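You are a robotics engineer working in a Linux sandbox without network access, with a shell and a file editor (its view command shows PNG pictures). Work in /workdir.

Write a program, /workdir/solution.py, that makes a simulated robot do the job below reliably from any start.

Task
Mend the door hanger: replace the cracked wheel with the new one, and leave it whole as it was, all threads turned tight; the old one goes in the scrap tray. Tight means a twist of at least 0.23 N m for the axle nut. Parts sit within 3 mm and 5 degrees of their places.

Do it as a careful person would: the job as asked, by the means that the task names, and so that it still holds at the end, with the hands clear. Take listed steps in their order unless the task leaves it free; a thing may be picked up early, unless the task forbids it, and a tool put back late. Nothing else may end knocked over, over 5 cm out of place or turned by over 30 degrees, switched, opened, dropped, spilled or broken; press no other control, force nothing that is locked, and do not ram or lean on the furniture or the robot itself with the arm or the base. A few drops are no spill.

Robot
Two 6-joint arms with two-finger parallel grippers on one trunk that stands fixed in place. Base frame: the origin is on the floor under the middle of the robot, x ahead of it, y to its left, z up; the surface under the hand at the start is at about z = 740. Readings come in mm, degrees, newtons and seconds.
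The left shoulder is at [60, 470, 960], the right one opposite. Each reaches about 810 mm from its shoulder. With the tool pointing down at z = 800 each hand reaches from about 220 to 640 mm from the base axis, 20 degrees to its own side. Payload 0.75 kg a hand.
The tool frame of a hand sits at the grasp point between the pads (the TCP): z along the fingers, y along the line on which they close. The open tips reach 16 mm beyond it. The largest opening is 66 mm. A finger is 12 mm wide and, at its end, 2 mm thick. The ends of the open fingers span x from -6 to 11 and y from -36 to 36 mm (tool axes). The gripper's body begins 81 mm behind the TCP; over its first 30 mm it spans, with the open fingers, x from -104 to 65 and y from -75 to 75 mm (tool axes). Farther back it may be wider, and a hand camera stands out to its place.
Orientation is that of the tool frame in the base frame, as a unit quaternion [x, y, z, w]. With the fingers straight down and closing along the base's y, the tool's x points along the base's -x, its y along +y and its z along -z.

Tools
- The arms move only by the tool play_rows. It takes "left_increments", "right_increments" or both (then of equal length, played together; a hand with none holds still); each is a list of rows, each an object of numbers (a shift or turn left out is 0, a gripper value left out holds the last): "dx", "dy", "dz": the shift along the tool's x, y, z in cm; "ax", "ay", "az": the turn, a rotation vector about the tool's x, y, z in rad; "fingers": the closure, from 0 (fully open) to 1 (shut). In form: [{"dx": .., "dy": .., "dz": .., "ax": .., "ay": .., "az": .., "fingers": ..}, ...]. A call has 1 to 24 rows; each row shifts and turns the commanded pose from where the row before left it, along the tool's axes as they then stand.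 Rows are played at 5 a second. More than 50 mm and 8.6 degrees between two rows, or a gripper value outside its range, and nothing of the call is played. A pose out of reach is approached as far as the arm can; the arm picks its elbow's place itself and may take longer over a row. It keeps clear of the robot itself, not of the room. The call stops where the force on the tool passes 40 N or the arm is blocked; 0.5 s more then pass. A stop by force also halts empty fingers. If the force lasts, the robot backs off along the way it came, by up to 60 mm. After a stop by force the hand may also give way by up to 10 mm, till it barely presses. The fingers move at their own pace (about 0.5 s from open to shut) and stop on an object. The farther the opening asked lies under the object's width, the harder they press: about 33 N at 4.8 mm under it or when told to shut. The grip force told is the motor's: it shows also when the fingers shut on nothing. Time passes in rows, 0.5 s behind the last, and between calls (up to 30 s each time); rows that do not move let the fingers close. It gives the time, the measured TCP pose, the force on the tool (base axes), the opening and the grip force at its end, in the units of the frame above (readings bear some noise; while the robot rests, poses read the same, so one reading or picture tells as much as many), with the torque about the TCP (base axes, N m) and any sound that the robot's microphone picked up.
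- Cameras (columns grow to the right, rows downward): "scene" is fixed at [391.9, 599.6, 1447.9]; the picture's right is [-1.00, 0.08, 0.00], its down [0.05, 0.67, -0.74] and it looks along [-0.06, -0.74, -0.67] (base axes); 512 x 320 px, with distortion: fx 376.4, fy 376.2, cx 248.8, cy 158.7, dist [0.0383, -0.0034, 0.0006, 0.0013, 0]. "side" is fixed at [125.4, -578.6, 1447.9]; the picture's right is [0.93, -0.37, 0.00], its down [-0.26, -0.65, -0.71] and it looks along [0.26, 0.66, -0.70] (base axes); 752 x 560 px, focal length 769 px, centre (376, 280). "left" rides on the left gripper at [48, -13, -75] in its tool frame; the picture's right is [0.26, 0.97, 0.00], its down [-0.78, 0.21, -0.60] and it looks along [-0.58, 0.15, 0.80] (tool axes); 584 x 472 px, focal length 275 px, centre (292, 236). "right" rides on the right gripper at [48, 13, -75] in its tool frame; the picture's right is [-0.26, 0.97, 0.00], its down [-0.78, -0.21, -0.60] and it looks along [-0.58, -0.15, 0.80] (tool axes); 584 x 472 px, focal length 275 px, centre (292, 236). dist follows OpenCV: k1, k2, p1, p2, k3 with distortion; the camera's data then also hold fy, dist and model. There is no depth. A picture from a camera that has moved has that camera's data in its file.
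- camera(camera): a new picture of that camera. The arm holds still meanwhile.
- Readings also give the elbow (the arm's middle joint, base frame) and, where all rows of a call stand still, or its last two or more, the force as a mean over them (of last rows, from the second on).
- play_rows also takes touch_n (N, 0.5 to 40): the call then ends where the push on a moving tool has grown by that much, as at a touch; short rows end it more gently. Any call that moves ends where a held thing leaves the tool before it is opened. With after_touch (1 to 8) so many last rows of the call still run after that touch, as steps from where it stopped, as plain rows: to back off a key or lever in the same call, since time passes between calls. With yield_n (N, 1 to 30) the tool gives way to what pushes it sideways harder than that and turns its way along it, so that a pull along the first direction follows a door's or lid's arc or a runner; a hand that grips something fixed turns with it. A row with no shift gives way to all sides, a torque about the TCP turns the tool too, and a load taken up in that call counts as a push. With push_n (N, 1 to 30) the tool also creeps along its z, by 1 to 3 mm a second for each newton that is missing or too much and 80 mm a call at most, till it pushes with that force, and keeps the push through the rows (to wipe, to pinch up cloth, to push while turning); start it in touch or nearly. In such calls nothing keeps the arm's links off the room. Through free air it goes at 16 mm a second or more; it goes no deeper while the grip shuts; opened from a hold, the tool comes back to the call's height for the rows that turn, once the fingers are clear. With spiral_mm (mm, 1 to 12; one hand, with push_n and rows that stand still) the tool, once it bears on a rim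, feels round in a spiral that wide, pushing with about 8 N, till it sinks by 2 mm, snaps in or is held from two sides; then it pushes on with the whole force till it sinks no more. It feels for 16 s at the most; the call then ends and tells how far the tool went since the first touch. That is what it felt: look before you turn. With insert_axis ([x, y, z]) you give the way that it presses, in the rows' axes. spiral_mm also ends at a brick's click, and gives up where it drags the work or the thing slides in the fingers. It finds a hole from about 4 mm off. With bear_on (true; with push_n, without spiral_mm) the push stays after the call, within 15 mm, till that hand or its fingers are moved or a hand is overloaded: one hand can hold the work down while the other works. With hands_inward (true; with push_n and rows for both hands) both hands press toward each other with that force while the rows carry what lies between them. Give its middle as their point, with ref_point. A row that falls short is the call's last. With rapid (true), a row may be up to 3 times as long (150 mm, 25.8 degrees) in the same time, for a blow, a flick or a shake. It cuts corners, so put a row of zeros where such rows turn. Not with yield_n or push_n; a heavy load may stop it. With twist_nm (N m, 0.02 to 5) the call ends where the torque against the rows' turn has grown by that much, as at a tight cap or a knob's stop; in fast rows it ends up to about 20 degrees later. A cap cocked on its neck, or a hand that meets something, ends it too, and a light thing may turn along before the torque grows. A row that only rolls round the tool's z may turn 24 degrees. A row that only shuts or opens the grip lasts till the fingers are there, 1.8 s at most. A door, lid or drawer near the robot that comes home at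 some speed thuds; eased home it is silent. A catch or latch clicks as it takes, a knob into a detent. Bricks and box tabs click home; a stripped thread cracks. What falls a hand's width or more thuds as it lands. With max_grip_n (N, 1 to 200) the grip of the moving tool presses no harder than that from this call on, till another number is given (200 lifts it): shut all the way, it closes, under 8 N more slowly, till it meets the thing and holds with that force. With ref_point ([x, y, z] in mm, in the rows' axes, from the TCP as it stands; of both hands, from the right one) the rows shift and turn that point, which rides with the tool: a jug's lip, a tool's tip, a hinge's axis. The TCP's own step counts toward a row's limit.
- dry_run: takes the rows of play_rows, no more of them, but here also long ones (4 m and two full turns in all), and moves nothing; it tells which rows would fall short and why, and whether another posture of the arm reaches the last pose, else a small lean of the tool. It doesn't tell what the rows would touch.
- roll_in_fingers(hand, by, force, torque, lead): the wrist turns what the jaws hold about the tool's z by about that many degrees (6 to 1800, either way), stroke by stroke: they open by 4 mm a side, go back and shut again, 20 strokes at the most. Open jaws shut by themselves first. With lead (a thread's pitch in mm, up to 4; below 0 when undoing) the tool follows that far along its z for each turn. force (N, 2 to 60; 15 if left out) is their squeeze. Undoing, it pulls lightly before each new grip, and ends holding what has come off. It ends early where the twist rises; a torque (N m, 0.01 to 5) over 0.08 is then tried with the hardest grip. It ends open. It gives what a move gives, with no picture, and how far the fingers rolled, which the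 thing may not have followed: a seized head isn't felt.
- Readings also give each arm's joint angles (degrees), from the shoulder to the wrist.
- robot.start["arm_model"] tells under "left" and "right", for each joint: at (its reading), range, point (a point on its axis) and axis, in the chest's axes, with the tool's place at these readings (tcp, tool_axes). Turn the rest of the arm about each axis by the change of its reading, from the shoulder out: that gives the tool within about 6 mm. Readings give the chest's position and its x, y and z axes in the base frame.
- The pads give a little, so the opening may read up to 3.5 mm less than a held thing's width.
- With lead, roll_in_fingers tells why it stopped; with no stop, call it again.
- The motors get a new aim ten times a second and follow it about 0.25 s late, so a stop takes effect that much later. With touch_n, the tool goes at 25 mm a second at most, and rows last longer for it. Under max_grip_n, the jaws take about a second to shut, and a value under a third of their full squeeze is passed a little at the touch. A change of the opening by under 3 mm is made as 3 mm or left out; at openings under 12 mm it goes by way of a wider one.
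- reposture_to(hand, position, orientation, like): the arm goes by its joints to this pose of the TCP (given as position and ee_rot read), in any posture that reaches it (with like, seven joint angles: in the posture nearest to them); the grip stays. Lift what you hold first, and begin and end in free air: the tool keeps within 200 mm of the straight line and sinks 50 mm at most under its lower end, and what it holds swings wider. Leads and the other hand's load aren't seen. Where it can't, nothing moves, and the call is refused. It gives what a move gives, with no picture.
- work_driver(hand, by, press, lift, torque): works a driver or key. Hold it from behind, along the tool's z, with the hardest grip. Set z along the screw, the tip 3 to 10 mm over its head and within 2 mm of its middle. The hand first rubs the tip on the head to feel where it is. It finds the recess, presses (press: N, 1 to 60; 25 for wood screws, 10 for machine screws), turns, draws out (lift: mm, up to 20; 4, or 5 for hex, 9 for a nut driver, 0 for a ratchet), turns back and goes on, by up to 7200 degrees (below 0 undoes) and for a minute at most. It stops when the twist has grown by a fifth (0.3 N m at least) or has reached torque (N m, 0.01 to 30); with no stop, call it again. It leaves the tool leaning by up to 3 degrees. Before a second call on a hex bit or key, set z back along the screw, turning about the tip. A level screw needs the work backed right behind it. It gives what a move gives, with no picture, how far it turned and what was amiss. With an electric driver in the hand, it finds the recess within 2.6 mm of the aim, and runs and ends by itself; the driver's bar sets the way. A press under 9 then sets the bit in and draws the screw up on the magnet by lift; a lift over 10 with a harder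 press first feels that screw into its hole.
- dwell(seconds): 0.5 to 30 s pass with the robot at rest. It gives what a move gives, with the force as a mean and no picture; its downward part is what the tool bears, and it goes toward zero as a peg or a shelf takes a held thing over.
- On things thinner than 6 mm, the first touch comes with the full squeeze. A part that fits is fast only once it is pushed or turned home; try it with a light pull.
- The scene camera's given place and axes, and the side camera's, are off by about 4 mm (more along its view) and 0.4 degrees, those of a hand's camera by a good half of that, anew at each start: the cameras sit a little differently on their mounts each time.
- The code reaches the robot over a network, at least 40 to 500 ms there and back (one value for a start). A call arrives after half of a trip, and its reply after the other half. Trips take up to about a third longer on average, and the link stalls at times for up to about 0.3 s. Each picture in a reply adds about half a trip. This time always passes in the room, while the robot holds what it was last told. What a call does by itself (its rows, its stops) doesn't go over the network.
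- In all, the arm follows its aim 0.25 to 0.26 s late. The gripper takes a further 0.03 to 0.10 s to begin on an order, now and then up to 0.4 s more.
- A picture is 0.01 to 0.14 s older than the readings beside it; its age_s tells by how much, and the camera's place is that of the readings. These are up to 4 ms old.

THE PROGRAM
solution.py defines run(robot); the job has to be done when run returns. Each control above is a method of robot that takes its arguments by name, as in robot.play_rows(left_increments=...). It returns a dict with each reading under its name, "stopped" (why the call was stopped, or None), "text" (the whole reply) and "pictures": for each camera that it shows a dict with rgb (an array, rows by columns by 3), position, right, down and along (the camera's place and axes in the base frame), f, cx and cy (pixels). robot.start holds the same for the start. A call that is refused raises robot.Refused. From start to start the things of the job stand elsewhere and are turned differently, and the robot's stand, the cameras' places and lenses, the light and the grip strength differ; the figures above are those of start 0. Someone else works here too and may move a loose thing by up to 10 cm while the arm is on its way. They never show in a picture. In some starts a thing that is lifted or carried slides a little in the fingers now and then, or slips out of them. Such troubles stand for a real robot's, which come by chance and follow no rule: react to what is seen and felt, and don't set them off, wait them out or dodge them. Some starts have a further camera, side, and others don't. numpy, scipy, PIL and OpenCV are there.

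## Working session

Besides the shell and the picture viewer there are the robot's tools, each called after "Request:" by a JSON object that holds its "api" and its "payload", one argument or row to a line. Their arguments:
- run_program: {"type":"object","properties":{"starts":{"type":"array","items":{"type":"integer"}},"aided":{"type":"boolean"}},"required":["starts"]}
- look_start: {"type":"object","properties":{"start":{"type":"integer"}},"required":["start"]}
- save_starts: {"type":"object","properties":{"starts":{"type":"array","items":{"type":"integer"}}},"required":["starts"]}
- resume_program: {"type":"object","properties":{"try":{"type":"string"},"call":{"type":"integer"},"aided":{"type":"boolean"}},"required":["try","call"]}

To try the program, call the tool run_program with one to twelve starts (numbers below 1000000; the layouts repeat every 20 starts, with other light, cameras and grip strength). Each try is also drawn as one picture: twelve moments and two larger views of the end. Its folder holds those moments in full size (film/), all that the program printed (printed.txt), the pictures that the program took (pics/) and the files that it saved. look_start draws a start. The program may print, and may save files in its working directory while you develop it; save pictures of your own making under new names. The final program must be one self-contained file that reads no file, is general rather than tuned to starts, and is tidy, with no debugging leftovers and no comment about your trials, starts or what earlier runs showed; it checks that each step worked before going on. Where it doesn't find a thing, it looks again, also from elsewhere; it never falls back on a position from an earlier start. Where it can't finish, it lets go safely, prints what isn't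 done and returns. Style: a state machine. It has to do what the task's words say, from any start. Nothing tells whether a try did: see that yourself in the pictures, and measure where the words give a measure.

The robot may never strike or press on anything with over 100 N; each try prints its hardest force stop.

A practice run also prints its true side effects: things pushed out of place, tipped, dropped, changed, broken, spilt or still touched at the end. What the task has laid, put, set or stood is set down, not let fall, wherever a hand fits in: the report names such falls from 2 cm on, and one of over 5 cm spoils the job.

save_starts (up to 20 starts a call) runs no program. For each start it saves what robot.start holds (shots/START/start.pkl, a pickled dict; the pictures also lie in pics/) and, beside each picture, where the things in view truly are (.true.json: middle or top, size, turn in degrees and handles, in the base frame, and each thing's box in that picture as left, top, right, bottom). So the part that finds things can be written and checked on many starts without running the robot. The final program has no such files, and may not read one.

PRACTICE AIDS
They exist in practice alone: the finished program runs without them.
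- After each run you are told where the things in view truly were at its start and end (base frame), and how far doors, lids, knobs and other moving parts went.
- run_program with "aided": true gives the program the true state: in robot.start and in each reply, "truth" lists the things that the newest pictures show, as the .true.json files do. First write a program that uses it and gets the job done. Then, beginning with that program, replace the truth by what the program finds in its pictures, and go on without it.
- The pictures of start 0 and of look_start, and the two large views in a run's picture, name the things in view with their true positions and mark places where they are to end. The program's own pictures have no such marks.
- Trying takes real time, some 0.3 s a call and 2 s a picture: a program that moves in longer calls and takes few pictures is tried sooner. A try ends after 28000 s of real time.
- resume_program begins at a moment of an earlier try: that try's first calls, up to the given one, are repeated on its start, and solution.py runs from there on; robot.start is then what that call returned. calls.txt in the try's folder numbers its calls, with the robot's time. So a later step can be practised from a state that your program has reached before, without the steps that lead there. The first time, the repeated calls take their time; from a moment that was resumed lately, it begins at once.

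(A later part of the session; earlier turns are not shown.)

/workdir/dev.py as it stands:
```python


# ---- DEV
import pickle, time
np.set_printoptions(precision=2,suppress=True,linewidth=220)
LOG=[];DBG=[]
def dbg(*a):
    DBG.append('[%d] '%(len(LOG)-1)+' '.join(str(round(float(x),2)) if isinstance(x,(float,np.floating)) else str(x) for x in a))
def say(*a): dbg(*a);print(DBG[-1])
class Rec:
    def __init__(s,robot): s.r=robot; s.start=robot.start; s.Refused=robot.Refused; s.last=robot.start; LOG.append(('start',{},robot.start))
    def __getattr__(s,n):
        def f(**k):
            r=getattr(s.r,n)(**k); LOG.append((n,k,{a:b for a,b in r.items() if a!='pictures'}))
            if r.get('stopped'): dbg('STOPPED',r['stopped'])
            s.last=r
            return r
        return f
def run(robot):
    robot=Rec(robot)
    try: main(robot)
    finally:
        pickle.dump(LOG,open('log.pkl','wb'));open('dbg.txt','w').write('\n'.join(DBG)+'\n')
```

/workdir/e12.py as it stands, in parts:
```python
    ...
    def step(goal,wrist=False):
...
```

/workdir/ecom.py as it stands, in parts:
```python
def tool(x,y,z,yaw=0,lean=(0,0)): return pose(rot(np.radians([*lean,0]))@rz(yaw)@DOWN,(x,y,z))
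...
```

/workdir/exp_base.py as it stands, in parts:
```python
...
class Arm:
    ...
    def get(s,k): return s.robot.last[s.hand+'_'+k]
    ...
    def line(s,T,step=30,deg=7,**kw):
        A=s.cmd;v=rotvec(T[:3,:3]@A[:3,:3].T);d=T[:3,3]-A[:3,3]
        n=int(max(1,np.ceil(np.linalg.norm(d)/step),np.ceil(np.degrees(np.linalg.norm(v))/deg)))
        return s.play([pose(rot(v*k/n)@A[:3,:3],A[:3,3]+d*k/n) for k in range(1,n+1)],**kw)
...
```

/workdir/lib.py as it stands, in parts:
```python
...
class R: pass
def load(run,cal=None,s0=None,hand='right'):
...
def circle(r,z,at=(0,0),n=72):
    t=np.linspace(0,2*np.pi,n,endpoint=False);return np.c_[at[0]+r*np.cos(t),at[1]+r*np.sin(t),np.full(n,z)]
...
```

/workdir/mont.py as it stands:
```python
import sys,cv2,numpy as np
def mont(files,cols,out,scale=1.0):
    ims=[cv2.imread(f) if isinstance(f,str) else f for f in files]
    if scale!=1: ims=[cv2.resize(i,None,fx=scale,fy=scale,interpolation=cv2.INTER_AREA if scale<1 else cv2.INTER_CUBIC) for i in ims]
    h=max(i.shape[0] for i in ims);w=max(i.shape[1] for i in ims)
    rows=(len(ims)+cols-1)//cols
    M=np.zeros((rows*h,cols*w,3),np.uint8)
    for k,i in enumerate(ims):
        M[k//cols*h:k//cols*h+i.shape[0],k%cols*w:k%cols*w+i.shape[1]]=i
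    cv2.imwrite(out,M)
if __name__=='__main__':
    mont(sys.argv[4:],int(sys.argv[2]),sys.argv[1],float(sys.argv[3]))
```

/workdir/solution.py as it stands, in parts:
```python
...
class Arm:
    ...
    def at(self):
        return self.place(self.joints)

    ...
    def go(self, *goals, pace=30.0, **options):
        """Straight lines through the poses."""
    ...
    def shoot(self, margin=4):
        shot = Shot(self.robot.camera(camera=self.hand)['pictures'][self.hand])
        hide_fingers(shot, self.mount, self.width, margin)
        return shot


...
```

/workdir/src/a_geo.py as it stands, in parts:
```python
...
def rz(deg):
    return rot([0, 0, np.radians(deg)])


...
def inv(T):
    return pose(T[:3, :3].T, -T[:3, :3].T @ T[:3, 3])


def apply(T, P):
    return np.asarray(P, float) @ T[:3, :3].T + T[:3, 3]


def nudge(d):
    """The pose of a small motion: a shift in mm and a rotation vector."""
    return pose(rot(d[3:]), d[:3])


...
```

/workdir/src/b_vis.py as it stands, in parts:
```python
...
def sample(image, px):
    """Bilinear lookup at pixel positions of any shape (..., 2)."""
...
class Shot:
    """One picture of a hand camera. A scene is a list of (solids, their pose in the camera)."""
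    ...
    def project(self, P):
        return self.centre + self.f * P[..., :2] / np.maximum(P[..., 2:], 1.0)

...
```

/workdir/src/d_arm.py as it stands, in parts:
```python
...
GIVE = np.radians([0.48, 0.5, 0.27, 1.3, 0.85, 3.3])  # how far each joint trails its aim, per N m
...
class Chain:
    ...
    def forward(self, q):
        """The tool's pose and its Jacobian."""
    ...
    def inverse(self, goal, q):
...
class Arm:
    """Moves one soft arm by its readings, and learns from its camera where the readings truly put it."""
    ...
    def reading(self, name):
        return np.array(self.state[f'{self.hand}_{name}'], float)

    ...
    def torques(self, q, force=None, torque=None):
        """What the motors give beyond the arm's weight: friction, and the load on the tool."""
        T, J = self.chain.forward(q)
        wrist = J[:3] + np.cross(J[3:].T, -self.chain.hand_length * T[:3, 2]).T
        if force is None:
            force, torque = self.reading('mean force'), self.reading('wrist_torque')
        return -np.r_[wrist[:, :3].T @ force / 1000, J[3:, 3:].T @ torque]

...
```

View /workdir/v/m1.png

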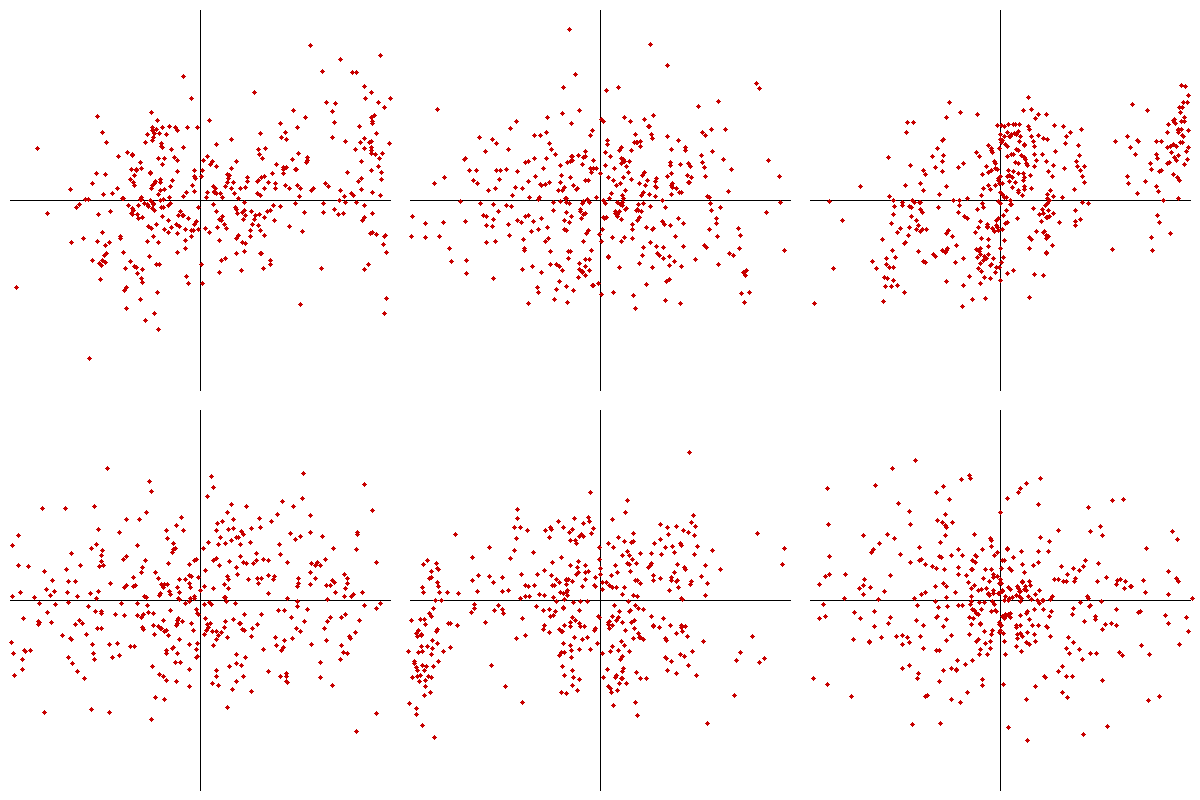

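```bash
cd /workdir && cat > t10.py <<'EOF'
from lib import *
im=np.full((1200,1600,3),255,np.uint8)
for si,s in enumerate((0,3)):
    L=pickle.load(open(f'runs/019_start{s}/log.pkl','rb'))
    r=R();r.start=L[0][2];st=dict(r.start);a=Arm(r,'right',st)
    T=a.chain.forward(a.joints)[0];D=[];U=[];Q=[];QC=[]
    for n,k,rep in L[2:]:
        for row in k['right_increments']: T=T@nudge(np.array([row.get(x,0) for x in ('dx','dy','dz','ax','ay','az')])*[10,10,10,1,1,1])
        st.update(rep);q=a.joints;qc=a.chain.inverse(T,q);D.append(qc-q);U.append(a.torques(q));Q.append(q);QC.append(qc)
    D=np.degrees(D);U=np.array(U);Q=np.degrees(Q);QC=np.degrees(QC)
    E=D-np.degrees(GIVE)*U
    J=np.array([np.kron(np.diag([1,57.3]),rz(-37.5))@a.chain.forward(np.radians(q))[1]@np.radians(e) for q,e in zip(Q,E)])
    print(E.mean(0),E.std(0),J.mean(0),J.std(0))
    X=np.c_[U,np.ones(len(U))];c=np.linalg.lstsq(X,D,None)[0];print(c,(D-X@c).std(0))
    for j in range(6):
        oy=100+200*j;ox=800*si;cv2.line(im,(ox,oy),(ox+790,oy),(0,0,0))
        cv2.polylines(im,[np.c_[ox+5.5*np.arange(len(J)),oy-(J[:,j]-J[:,j].mean())*(15 if j<3 else 120)].astype(np.int32)],False,(200,0,0))
Image.fromarray(im).save('v/m1.png')
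EOF
python3 t10.py
```

```text
[ 0.04 -0.57  0.26 -0.24 -0.16  0.05] [0.12 0.34 0.65 0.12 0.47 0.19] [ 0.15 -0.5   4.08 -0.24 -0.47  0.03] [1.06 0.94 1.65 0.12 0.19 0.17]
[[ 0.35  0.18 -0.11  0.01  0.04  0.11]
 [-0.02  0.46  0.06  0.   -0.05 -0.02]
 [ 0.03  0.06  0.17 -0.01  0.07  0.06]
 [-0.12 -0.5   1.74  0.64 -1.15 -0.39]
 [ 0.09  0.29  0.36 -0.02  0.33  0.18]
 [ 0.05  0.35 -0.7   0.49  0.68  3.2 ]
 [ 0.04 -0.55  0.24 -0.24 -0.15  0.07]] [0.11 0.32 0.61 0.12 0.43 0.18]
[ 0.04 -0.44  0.21 -0.21 -0.12  0.2 ] [0.12 0.24 0.41 0.12 0.31 0.19] [ 0.03 -0.36  3.06 -0.21 -0.35 -0.12] [0.83 0.98 1.67 0.12 0.19 0.15]
[[ 0.35  0.15  0.06  0.21 -0.01  0.2 ]
 [-0.    0.46 -0.    0.   -0.01  0.01]
 [-0.    0.06  0.16 -0.01  0.08 -0.02]
 [ 0.35 -0.36  1.19  0.85 -1.    0.14]
 [ 0.03  0.36 -0.09 -0.03  0.73 -0.04]
 [-0.16 -1.53  3.19 -0.39 -2.36  1.86]
 [ 0.03 -0.41  0.2  -0.2  -0.11  0.2 ]] [0.11 0.22 0.37 0.1  0.27 0.19]
```

View /workdir/v/m1.png

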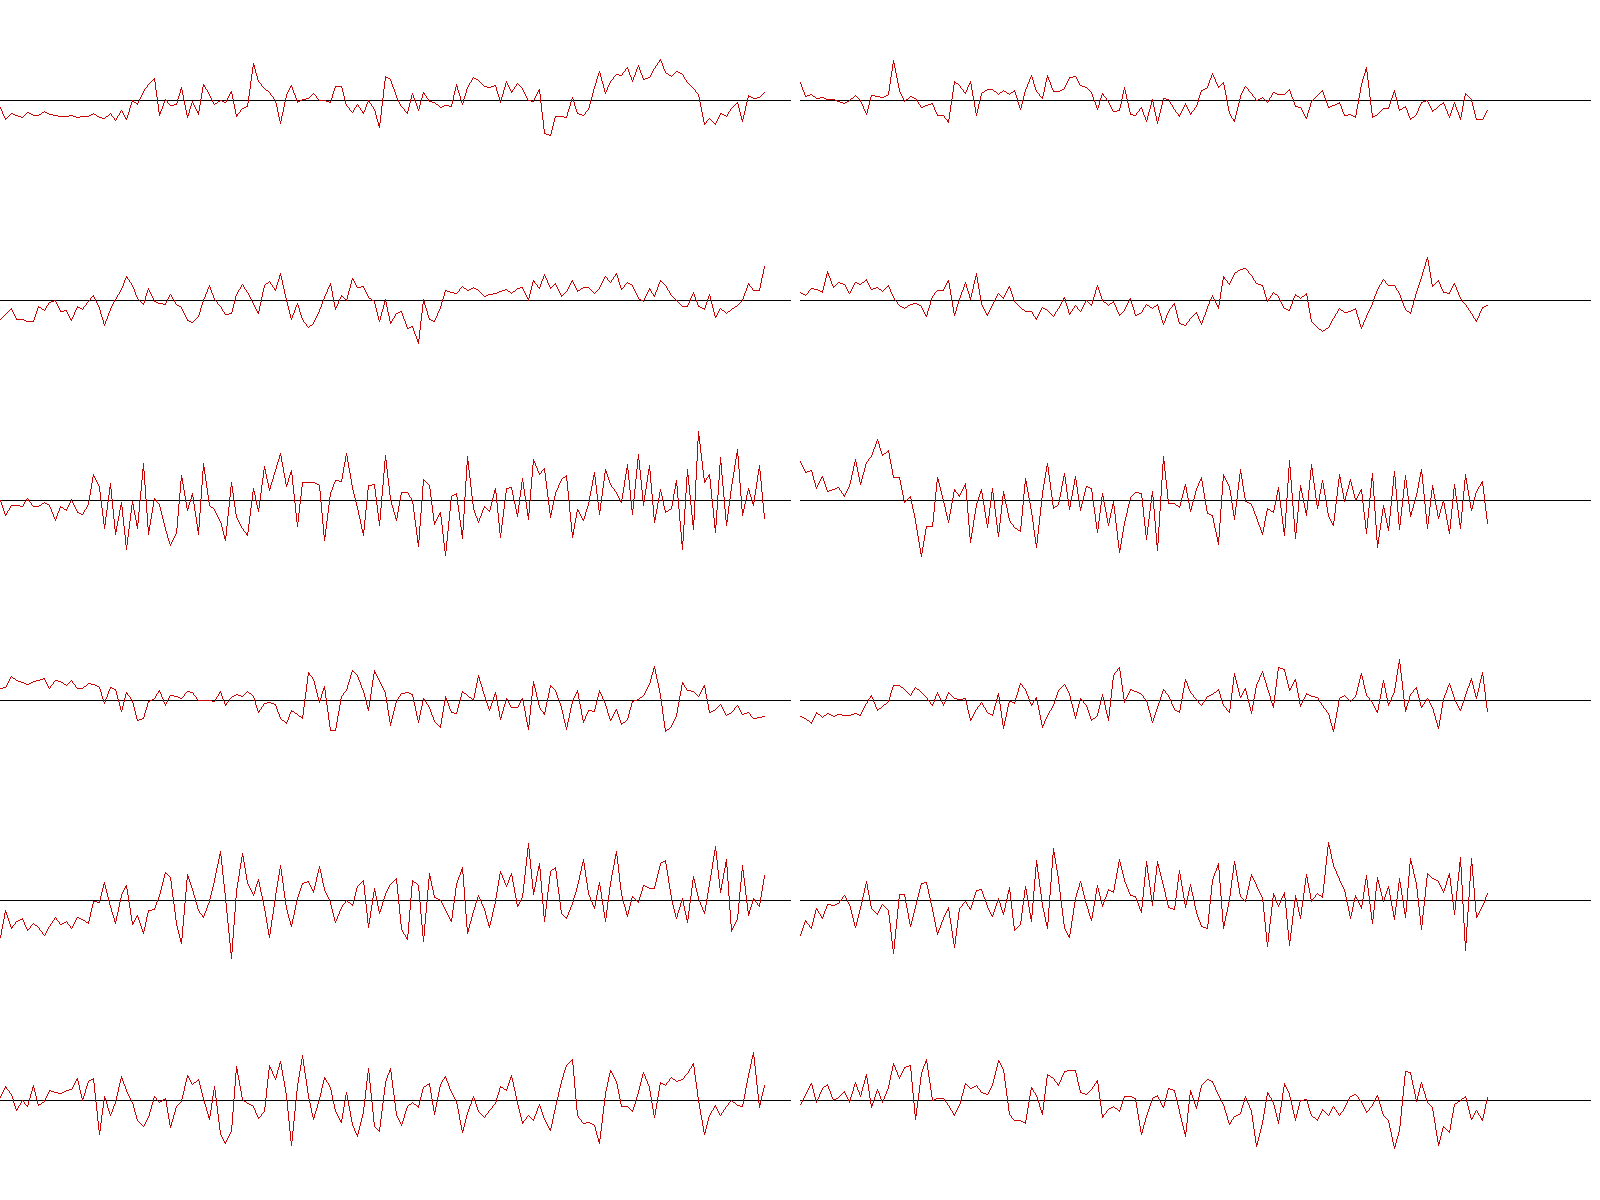

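```bash
cd /workdir && cat > t10.py <<'EOF'
from lib import *
for si,s in enumerate((0,1,3,6)):
    L=pickle.load(open(f'runs/019_start{s}/log.pkl','rb'))
    r=R();r.start=L[0][2];st=dict(r.start);a=Arm(r,'right',st)
    T=a.chain.forward(a.joints)[0];D=[];U=[];Q=[];QC=[]
    for n,k,rep in L[2:]:
        for row in k['right_increments']: T=T@nudge(np.array([row.get(x,0) for x in ('dx','dy','dz','ax','ay','az')])*[10,10,10,1,1,1])
        st.update(rep);q=a.joints;qc=a.chain.inverse(T,q);D.append(qc-q);U.append(a.torques(q));Q.append(q);QC.append(qc)
    D,U,Q,QC=(np.array(x)[17:] for x in (D,U,Q,QC))
    Js=np.array([np.kron(np.diag([1,57.3]),rz(-37.5))@a.chain.forward((q+c)/2)[1] for q,c in zip(Q,QC)])
    C=np.einsum('nij,nj->ni',Js,D);step=np.einsum('nij,nj->ni',Js[1:],np.diff(QC,axis=0))
    W=1/np.array([.6,.6,.8,.12,.12,.15])
    A=np.diff(Js*U[:,None,:],axis=0)*W[:,None];b=np.diff(C,axis=0)*W
    g=np.linalg.lstsq(A.reshape(-1,6),b.ravel(),None)[0];print(s,'give',np.degrees(g),((b-A@g)/W).std(0))
    X=np.c_[U[1:,[1,2,4]],np.sign(np.diff(Q,axis=0)[:,[1,2,4]]),step[:,[0,2,4]],np.ones(len(step))];c=np.linalg.lstsq(X,C[1:,[0,2,4]],None)[0];print(c.T,(C[1:,[0,2,4]]-X@c).std(0))
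print(np.radians(Js[0][[0,2,4]][:,[1,2,4]]))
EOF
python3 t10.py
```

```text
0 give [0.3  0.48 0.16 0.57 0.51 2.56] [0.92 0.72 1.71 0.13 0.27 0.19]
[[-0.37 -1.08 -2.27 -0.28  0.04 -0.18  0.03 -0.01 -0.11  0.3 ]
 [-4.48 -1.37 -4.36  0.06 -0.03  0.04 -0.03 -0.01 -0.31  4.14]
 [ 0.47  0.29  0.87  0.01  0.   -0.01  0.01  0.02  0.23 -0.45]] [1.01 1.09 0.16]
1 give [0.36 0.48 0.19 0.66 0.71 1.48] [0.63 0.59 1.73 0.16 0.26 0.17]
[[-0.43 -1.13 -2.55  0.04 -0.02 -0.25  0.02  0.    0.01 -0.02]
 [-4.47 -1.5  -4.3   0.11  0.24 -0.02  0.03 -0.01 -0.34  3.27]
 [ 0.44  0.32  0.93 -0.   -0.    0.04 -0.    0.01  0.13 -0.44]] [0.48 0.84 0.14]
3 give [0.33 0.46 0.21 0.68 0.76 1.27] [0.88 0.76 1.93 0.14 0.25 0.14]
[[-0.62 -1.29 -3.03  0.12  0.12 -0.42  0.05  0.03  0.43 -0.12]
 [-4.27 -1.44 -4.2  -0.06  0.15 -0.23  0.05  0.06  0.27  2.71]
 [ 0.44  0.34  0.94  0.   -0.01  0.11  0.   -0.    0.04 -0.32]] [0.78 1.05 0.13]
6 give [0.22 0.46 0.2  0.31 0.67 1.5 ] [0.87 0.85 1.83 0.16 0.27 0.18]
[[-0.24 -1.16 -2.01 -0.28 -0.06 -0.    0.02 -0.04 -0.57  0.01]
 [-4.5  -1.31 -3.86  0.07 -0.   -0.25  0.07  0.01  0.14  3.09]
 [ 0.45  0.33  0.82 -0.02 -0.03  0.06 -0.01  0.02  0.2  -0.31]] [0.83 1.16 0.14]
[[-1.22 -4.24 -3.49]
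 [-9.58 -5.17  0.01]
 [ 1.    1.    1.  ]]
```

```bash
cd /workdir && cat > t10.py <<'EOF'
from lib import *
from scipy.optimize import least_squares
dat=[]
for si,s in enumerate((0,1,3,6)):
    L=pickle.load(open(f'runs/019_start{s}/log.pkl','rb'))
    r=R();r.start=L[0][2];st=dict(r.start);a=Arm(r,'right',st)
    T=a.chain.forward(a.joints)[0];D=[];U=[];Q=[];QC=[];M=[]
    for n,k,rep in L[2:]:
        for row in k['right_increments']: T=T@nudge(np.array([row.get(x,0) for x in ('dx','dy','dz','ax','ay','az')])*[10,10,10,1,1,1])
        st.update(rep);q=a.joints;qc=a.chain.inverse(T,q);D.append(qc-q);U.append(a.torques(q));Q.append(q);QC.append(qc);M.append(a.chain.forward(q)[1][3:].T@a.reading('wrist_torque'))
    D,U,Q,QC,M=(np.array(x)[17:] for x in (D,U,Q,QC,M))
    Js=np.array([np.kron(np.diag([1,57.3]),rz(-37.5))@a.chain.forward((q+c)/2)[1] for q,c in zip(Q,QC)])
    C=np.einsum('nij,nj->ni',Js,D)
    W=1/np.array([.8,.8,.8,.14,.14,.14])
    f=lambda x:x[1:]-.5*x[:-1]-.5*x.mean(0)
    A=f(np.concatenate([Js*U[:,None,:],(Js*M[:,None,:])[:,:,:3]],2))*W[:,None];b=f(C)*W
    g=np.linalg.lstsq(A.reshape(-1,9),b.ravel(),None)[0];print(s,'give',np.degrees(g),((b-A@g)/W).std(0))
    c=np.linalg.lstsq(f(U)[:,[0,3,5]],f(C)[:,[1,3,5]],None)[0];print(c.T)
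    E=C-np.concatenate([Js*U[:,None,:],(Js*M[:,None,:])[:,:,:3]],2)@g;E-=E.mean(0)
    print(E.std(0),[(E[k:]*E[:-k]).mean(0)/E.var(0) for k in (1,2,4)])
print(np.radians(Js[0][[1,3,5]][:,[0,3,5]]))
EOF
python3 t10.py
```

```text
0 give [ 0.29  0.49  0.26  0.55  0.19  2.84  0.15 -0.14 -0.61] [0.83 0.69 1.   0.11 0.19 0.16]
[[ 2.98  1.62  1.36]
 [ 0.02  0.45  0.98]
 [ 0.25  0.19 -2.89]]
[1.06 0.92 1.12 0.11 0.18 0.17] [array([0.63, 0.68, 0.46, 0.39, 0.11, 0.36]), array([ 0.47,  0.43,  0.24, -0.04, -0.3 , -0.22]), array([ 0.32,  0.17,  0.05, -0.06,  0.02, -0.03])]
1 give [ 0.35  0.48  0.26  0.66  0.27  1.42  0.02 -0.14 -0.61] [0.54 0.52 0.92 0.13 0.18 0.14]
[[ 3.59  2.66 -0.51]
 [ 0.21  0.86 -0.18]
 [ 0.33  0.22 -1.63]]
[0.52 0.62 0.91 0.13 0.17 0.16] [array([0.15, 0.55, 0.23, 0.27, 0.07, 0.47]), array([-0.08,  0.18,  0.22, -0.14, -0.15,  0.02]), array([ 0.11,  0.1 ,  0.15,  0.1 ,  0.15, -0.12])]
3 give [ 0.32  0.48  0.27  0.69  0.41  1.62  0.18 -0.19 -0.43] [0.76 0.74 1.17 0.11 0.19 0.12]
[[ 3.45  2.88  0.15]
 [ 0.25  0.94 -1.11]
 [ 0.28  0.05 -1.37]]
[0.87 1.01 1.12 0.11 0.18 0.15] [array([0.39, 0.72, 0.12, 0.22, 0.  , 0.54]), array([ 0.13,  0.48,  0.11, -0.04, -0.03,  0.19]), array([ 0.09,  0.19, -0.06,  0.1 ,  0.21,  0.11])]
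6 give [ 0.23  0.47  0.27  0.26  0.38  1.64  0.08 -0.25 -0.41] [0.76 0.82 1.07 0.13 0.19 0.15]
[[ 2.46  2.86 -0.98]
 [ 0.09  0.21  0.65]
 [ 0.25  0.4  -1.84]]
[0.91 1.09 1.23 0.11 0.18 0.16] [array([ 0.56,  0.7 ,  0.43, -0.03,  0.12,  0.33]), array([ 0.19,  0.43,  0.27, -0.31, -0.11, -0.16]), array([-0.1 ,  0.1 ,  0.11,  0.08, -0.08,  0.11])]
[[ 9.58  3.45 -0.  ]
 [ 0.    0.99 -0.  ]
 [ 1.   -0.14 -1.  ]]
```

```bash
cd /workdir && cat > t9.py <<'EOF'
from lib import *
im=np.full((500,1500,3),255,np.uint8)
for s in (0,1,3,6):
    S=np.array(pickle.load(open(f'runs/019_start{s}/steps.pkl','rb')))
    want,got,t0,tt,t1,q=S.transpose(1,0,2)
    for i,(j,k,sj,sk) in enumerate(((1,4,55,500),(2,4,100,500),(0,3,500,1200))):
        ox=250+500*i;cv2.line(im,(ox-240,250),(ox+240,250),(0,0,0));cv2.line(im,(ox,10),(ox,490),(0,0,0))
        for t,g in zip(t1,np.degrees(got)): cv2.circle(im,(int(ox+t[k]*sk),int(250-t[j]*sj)),2,(220,0,0) if g[j]>.08 else (0,0,220) if g[j]<-.08 else (150,150,150),-1)
Image.fromarray(im).save('v/m1.png')
EOF
python3 t9.py
```

```text
(no output)
```

View /workdir/v/m1.png

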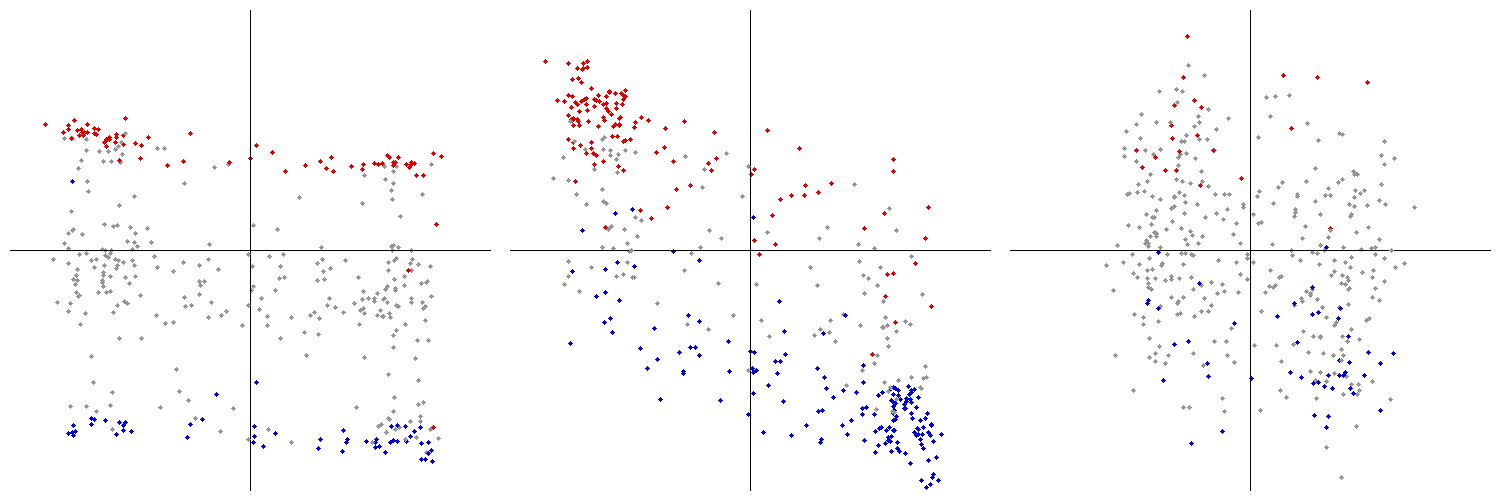

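```bash
cd /workdir && python3 - <<'EOF'
s=open('src/d_arm.py').read()
s=s.replace("return -np.r_[wrist[:, :3].T @ force / 1000, J[3:, 3:].T @ torque]","return -wrist.T @ force / 1000 - J[3:].T @ torque")
open('src/d_arm.py','w').write(s)
EOF
cat > t10.py <<'EOF'
from lib import *
for si,s in enumerate((0,1,3,6)):
    L=pickle.load(open(f'runs/019_start{s}/log.pkl','rb'))
    r=R();r.start=L[0][2];st=dict(r.start);a=Arm(r,'right',st)
    T=a.chain.forward(a.joints)[0];D=[];U=[];Q=[];QC=[];M=[]
    for n,k,rep in L[2:]:
        for row in k['right_increments']: T=T@nudge(np.array([row.get(x,0) for x in ('dx','dy','dz','ax','ay','az')])*[10,10,10,1,1,1])
        st.update(rep);q=a.joints;qc=a.chain.inverse(T,q);D.append(qc-q);U.append(a.torques(q));Q.append(q);QC.append(qc)
    D,U,Q,QC=(np.array(x)[17:] for x in (D,U,Q,QC))
    Js=np.array([np.kron(np.diag([1,57.3]),rz(-37.5))@a.chain.forward((q+c)/2)[1] for q,c in zip(Q,QC)])
    C=np.einsum('nij,nj->ni',Js,D)
    W=1/np.array([.8,.8,.8,.14,.14,.14])
    f=lambda x:x-x.mean(0)
    A=f(Js*U[:,None,:])*W[:,None];b=f(C)*W
    g=np.linalg.lstsq(A.reshape(-1,6),b.ravel(),None)[0];print(s,'give',np.degrees(g),((b-A@g)/W).std(0),np.degrees((D-g*U).mean(0)))
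    got=np.degrees(np.diff(Q,axis=0));t=U[1:];Dd=np.degrees(D[1:])
    for x in (t,Dd): print(np.array([[np.median(x[sg*got[:,j]>(.15 if j else .06),j]) for j in range(6)] for sg in (-1,1)]).ravel())
EOF
python3 t10.py
```

```text
0 give [0.33 0.48 0.31 0.67 0.36 2.91] [1.08 0.92 1.17 0.11 0.18 0.17] [ 0.05 -0.51  0.16 -0.26 -0.08  0.08]
[-0.23 -3.12 -1.14 -0.06 -0.31 -0.02  0.04  1.81  0.79  0.07  0.31  0.01]
[-0.07 -1.79 -0.07 -0.31 -0.19  0.    0.07  0.35  0.25 -0.19 -0.    0.15]
1 give [0.35 0.48 0.3  0.82 0.43 0.85] [0.58 0.63 0.96 0.13 0.17 0.16] [ 0.06 -0.53  0.35 -0.18 -0.25  0.17]
[-0.24  1.63 -1.16 -0.06 -0.27 -0.02  0.12  1.85  0.89  0.08  0.26  0.  ]
[-0.01  0.26  0.24 -0.23 -0.34  0.14  0.16  0.39  0.43 -0.16 -0.23  0.22]
3 give [0.35 0.48 0.3  0.93 0.37 2.23] [0.89 1.   1.22 0.11 0.17 0.15] [ 0.01 -0.41  0.25 -0.2  -0.16  0.18]
[-0.21 -3.14 -1.31 -0.06 -0.25 -0.01 -0.08  1.69  1.    0.07  0.24  0.  ]
[-0.15 -1.68  0.05 -0.24 -0.33  0.1  -0.08  0.49  0.39 -0.14 -0.06  0.22]
6 give [0.29 0.48 0.3  0.37 0.38 1.52] [0.93 1.08 1.28 0.11 0.18 0.16] [ 0.04 -0.41  0.18 -0.03 -0.07  0.09]
[-0.17 -3.47 -1.57 -0.05 -0.34 -0.01  0.07  1.85  1.15  0.06  0.32  0.  ]
[-0.01 -2.06 -0.21 -0.01 -0.25  0.07 -0.    0.44  0.51 -0.03 -0.01  0.08]
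```

```bash
cd /workdir && ls shots/0 shots/0/pics; python3 mont.py v/m1.png 5 0.62 $(for i in $(seq 0 19); do echo shots/$i/pics/000_right.png; done)
```

```text
shots/0:
pics
start.pkl

shots/0/pics:
000_left.json
000_left.png
000_left.true.json
000_right.json
000_right.png
000_right.true.json
000_scene.json
000_scene.png
000_scene.true.json
000_side.json
000_side.png
000_side.true.json
```

View /workdir/v/m1.png

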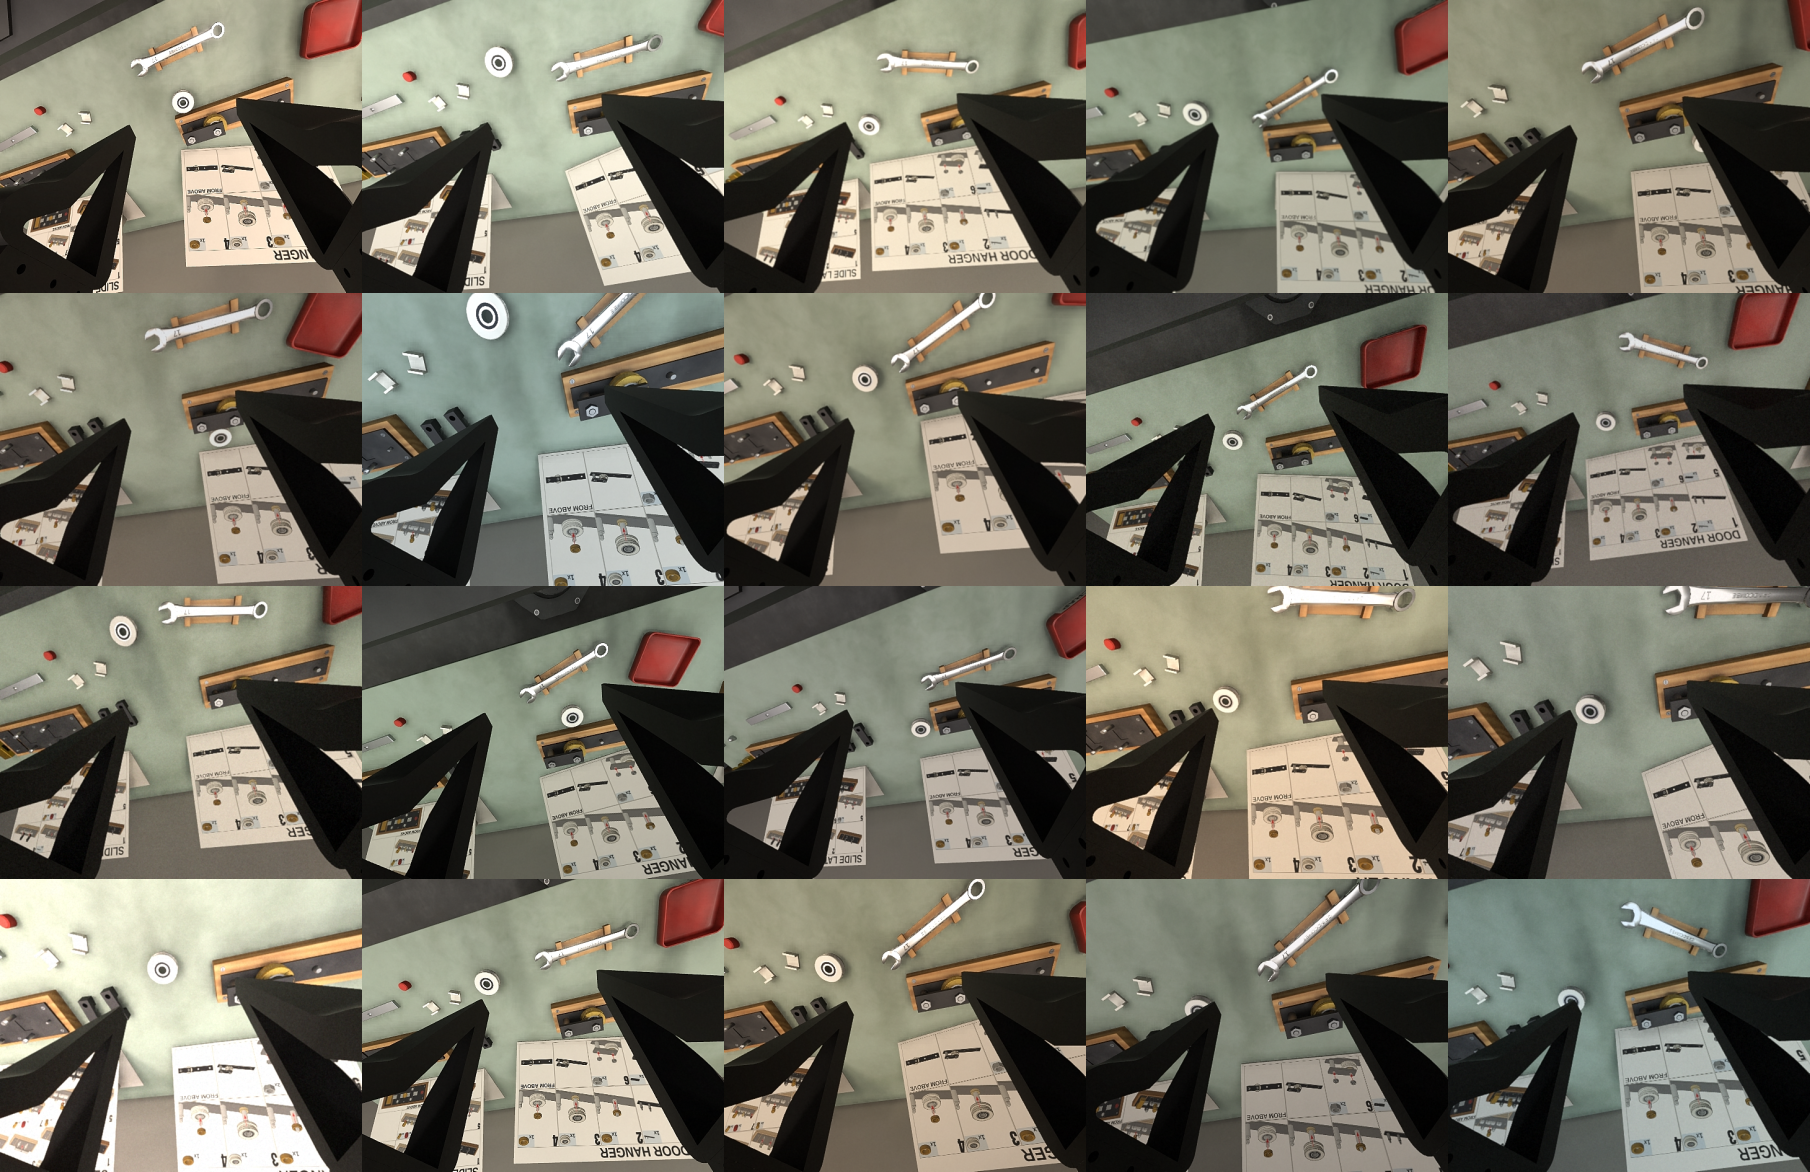

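```bash
cd /workdir && cat > e14.py <<'EOF'
def main(robot):
    st=dict(robot.start);a=Arm(robot,'right',st);l=Arm(robot,'left',st)
    l.go(tool(330,250,300,-90),tool(330,170,280,-90,(-55,0)))
    out=[]
    for yaw,w in ((0,66),(90,66),(180,66),(90,30),(45,30)):
        a.go(tool(330,-130,330,yaw),width=w);out.append((l.shoot().rgb,l.at@l.mount,a.at,a.width))
    pickle.dump(out,open('g.pkl','wb'))
EOF
cat src/[a-d]_*.py dev.py ecom.py e14.py > solution.py
```

```text
(no output)
```

Request:
{"api": "run_program", "payload": {
  "starts": [15],
  "aided": true
}}

```text
start 15: the program ran to its end; ended at 27 s after 12 calls; force stops 0; side effects: none; picture: runs/020_start15/film.png
truly, at the start (base frame, mm): new wheel middle [472.0, -284.0, 751.0], turned 120.0 degrees; cheek plate middle [520.0, -127.0, 818.0], turned -90.0 degrees; axle nut middle [520.0, -95.0, 826.0], turned -90.0 degrees; axle nut middle [520.0, -159.0, 826.0], turned -90.0 degrees; cracked wheel middle [520.0, -95.0, 794.0], turned -90.0 degrees; scrap top [364.0, 123.0, 744.0], turned -115.0 degrees; scrap tray middle [364.0, 123.0, 754.0], turned -115.0 degrees; hanger strap middle [520.0, -43.0, 801.0], turned -90.0 degrees; combination spanner middle [316.0, -76.0, 757.0], turned -82.0 degrees; spanner rest middle [316.0, -76.0, 747.0], turned -82.0 degrees; nylon liner middle [398.0, -420.0, 748.0], turned -115.0 degrees; bolt guide middle [530.0, -410.0, 751.0], turned -84.0 degrees; thumb nut middle [317.0, 292.0, 749.0], turned 0.0 degrees; star knob middle [390.0, 299.0, 754.0], turned 0.0 degrees; brass liner middle [470.0, 309.0, 762.0], turned 0.0 degrees; nylon liner middle [410.0, -495.0, 748.0], turned -75.0 degrees
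truly, at the end (base frame, mm): new wheel middle [472.0, -284.0, 751.0], turned 120.0 degrees; brass collar middle [520.0, -95.0, 809.0], turned -90.0 degrees; cheek plate middle [520.0, -127.0, 818.0], turned -90.0 degrees; axle nut middle [520.0, -95.0, 826.0], turned -90.0 degrees; axle nut middle [520.0, -159.0, 826.0], turned -90.0 degrees; cracked wheel middle [520.0, -95.0, 794.0], turned -90.0 degrees; scrap top [364.0, 123.0, 744.0], turned -115.0 degrees; scrap tray middle [364.0, 123.0, 754.0], turned -115.0 degrees; thumb nut middle [317.0, 292.0, 749.0], turned 0.0 degrees; star knob middle [390.0, 299.0, 754.0], turned 0.0 degrees; combination spanner middle [316.0, -76.0, 757.0], turned -82.0 degrees; brass liner middle [470.0, 309.0, 762.0], turned 0.0 degrees; thick washer middle [320.0, 355.0, 744.0], turned 0.0 degrees; spanner rest middle [316.0, -76.0, 747.0], turned -82.0 degrees; star knob middle [390.0, 379.0, 754.0], turned 0.0 degrees; drill bushing middle [530.0, 309.0, 763.0], turned 0.0 degrees
```

```bash
cd /workdir && python3 mont.py v/m1.png 3 1 $(ls runs/020_start15/pics/*left.png | grep -v 000_)
```

```text
(no output)
```

View /workdir/v/m1.png

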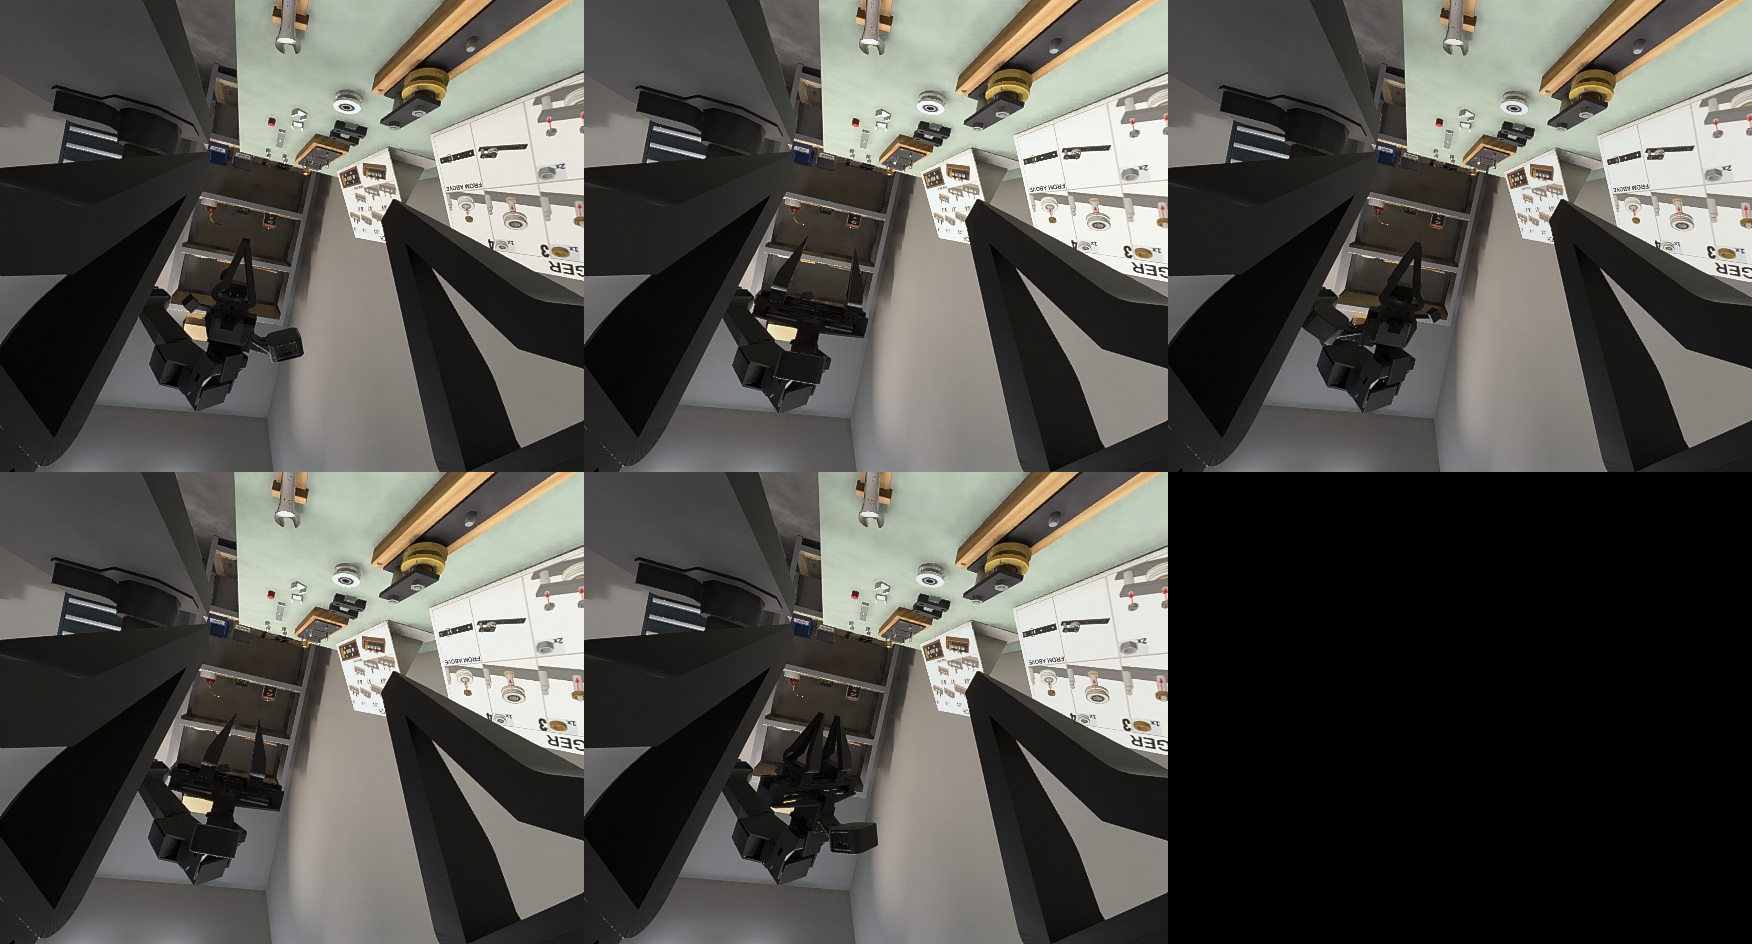

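```bash
cd /workdir && cat > t8.py <<'EOF'
from lib import *
G=pickle.load(open('runs/020_start15/g.pkl','rb'))
ims=[]
for k,ax in ((0,0),(2,0),(1,1)):
    rgb,C,T,w=G[k];sh=Shot(dict(rgb=rgb,f=274.7,cx=292,cy=236));S=2.2
    U,Z=np.meshgrid(np.arange(600)/S-136,np.arange(600)/S-220)
    P=np.stack([U*(ax==0),U*(ax==1),Z],-1)
    im=sample(rgb,sh.project(apply(inv(C)@T,P)));im=np.clip(300*(im/255.)**.45,0,255).astype(np.uint8)
    for u in range(-120,130,20):
        for z in range(-200,50,20): cv2.circle(im,(int((u+136)*S),int((z+220)*S)),3 if u==z==0 else 1,(0,255,255),-1)
    ims.append(im)
Image.fromarray(np.hstack(ims)).save('v/m1.png')
EOF
python3 t8.py
```

```text
(no output)
```

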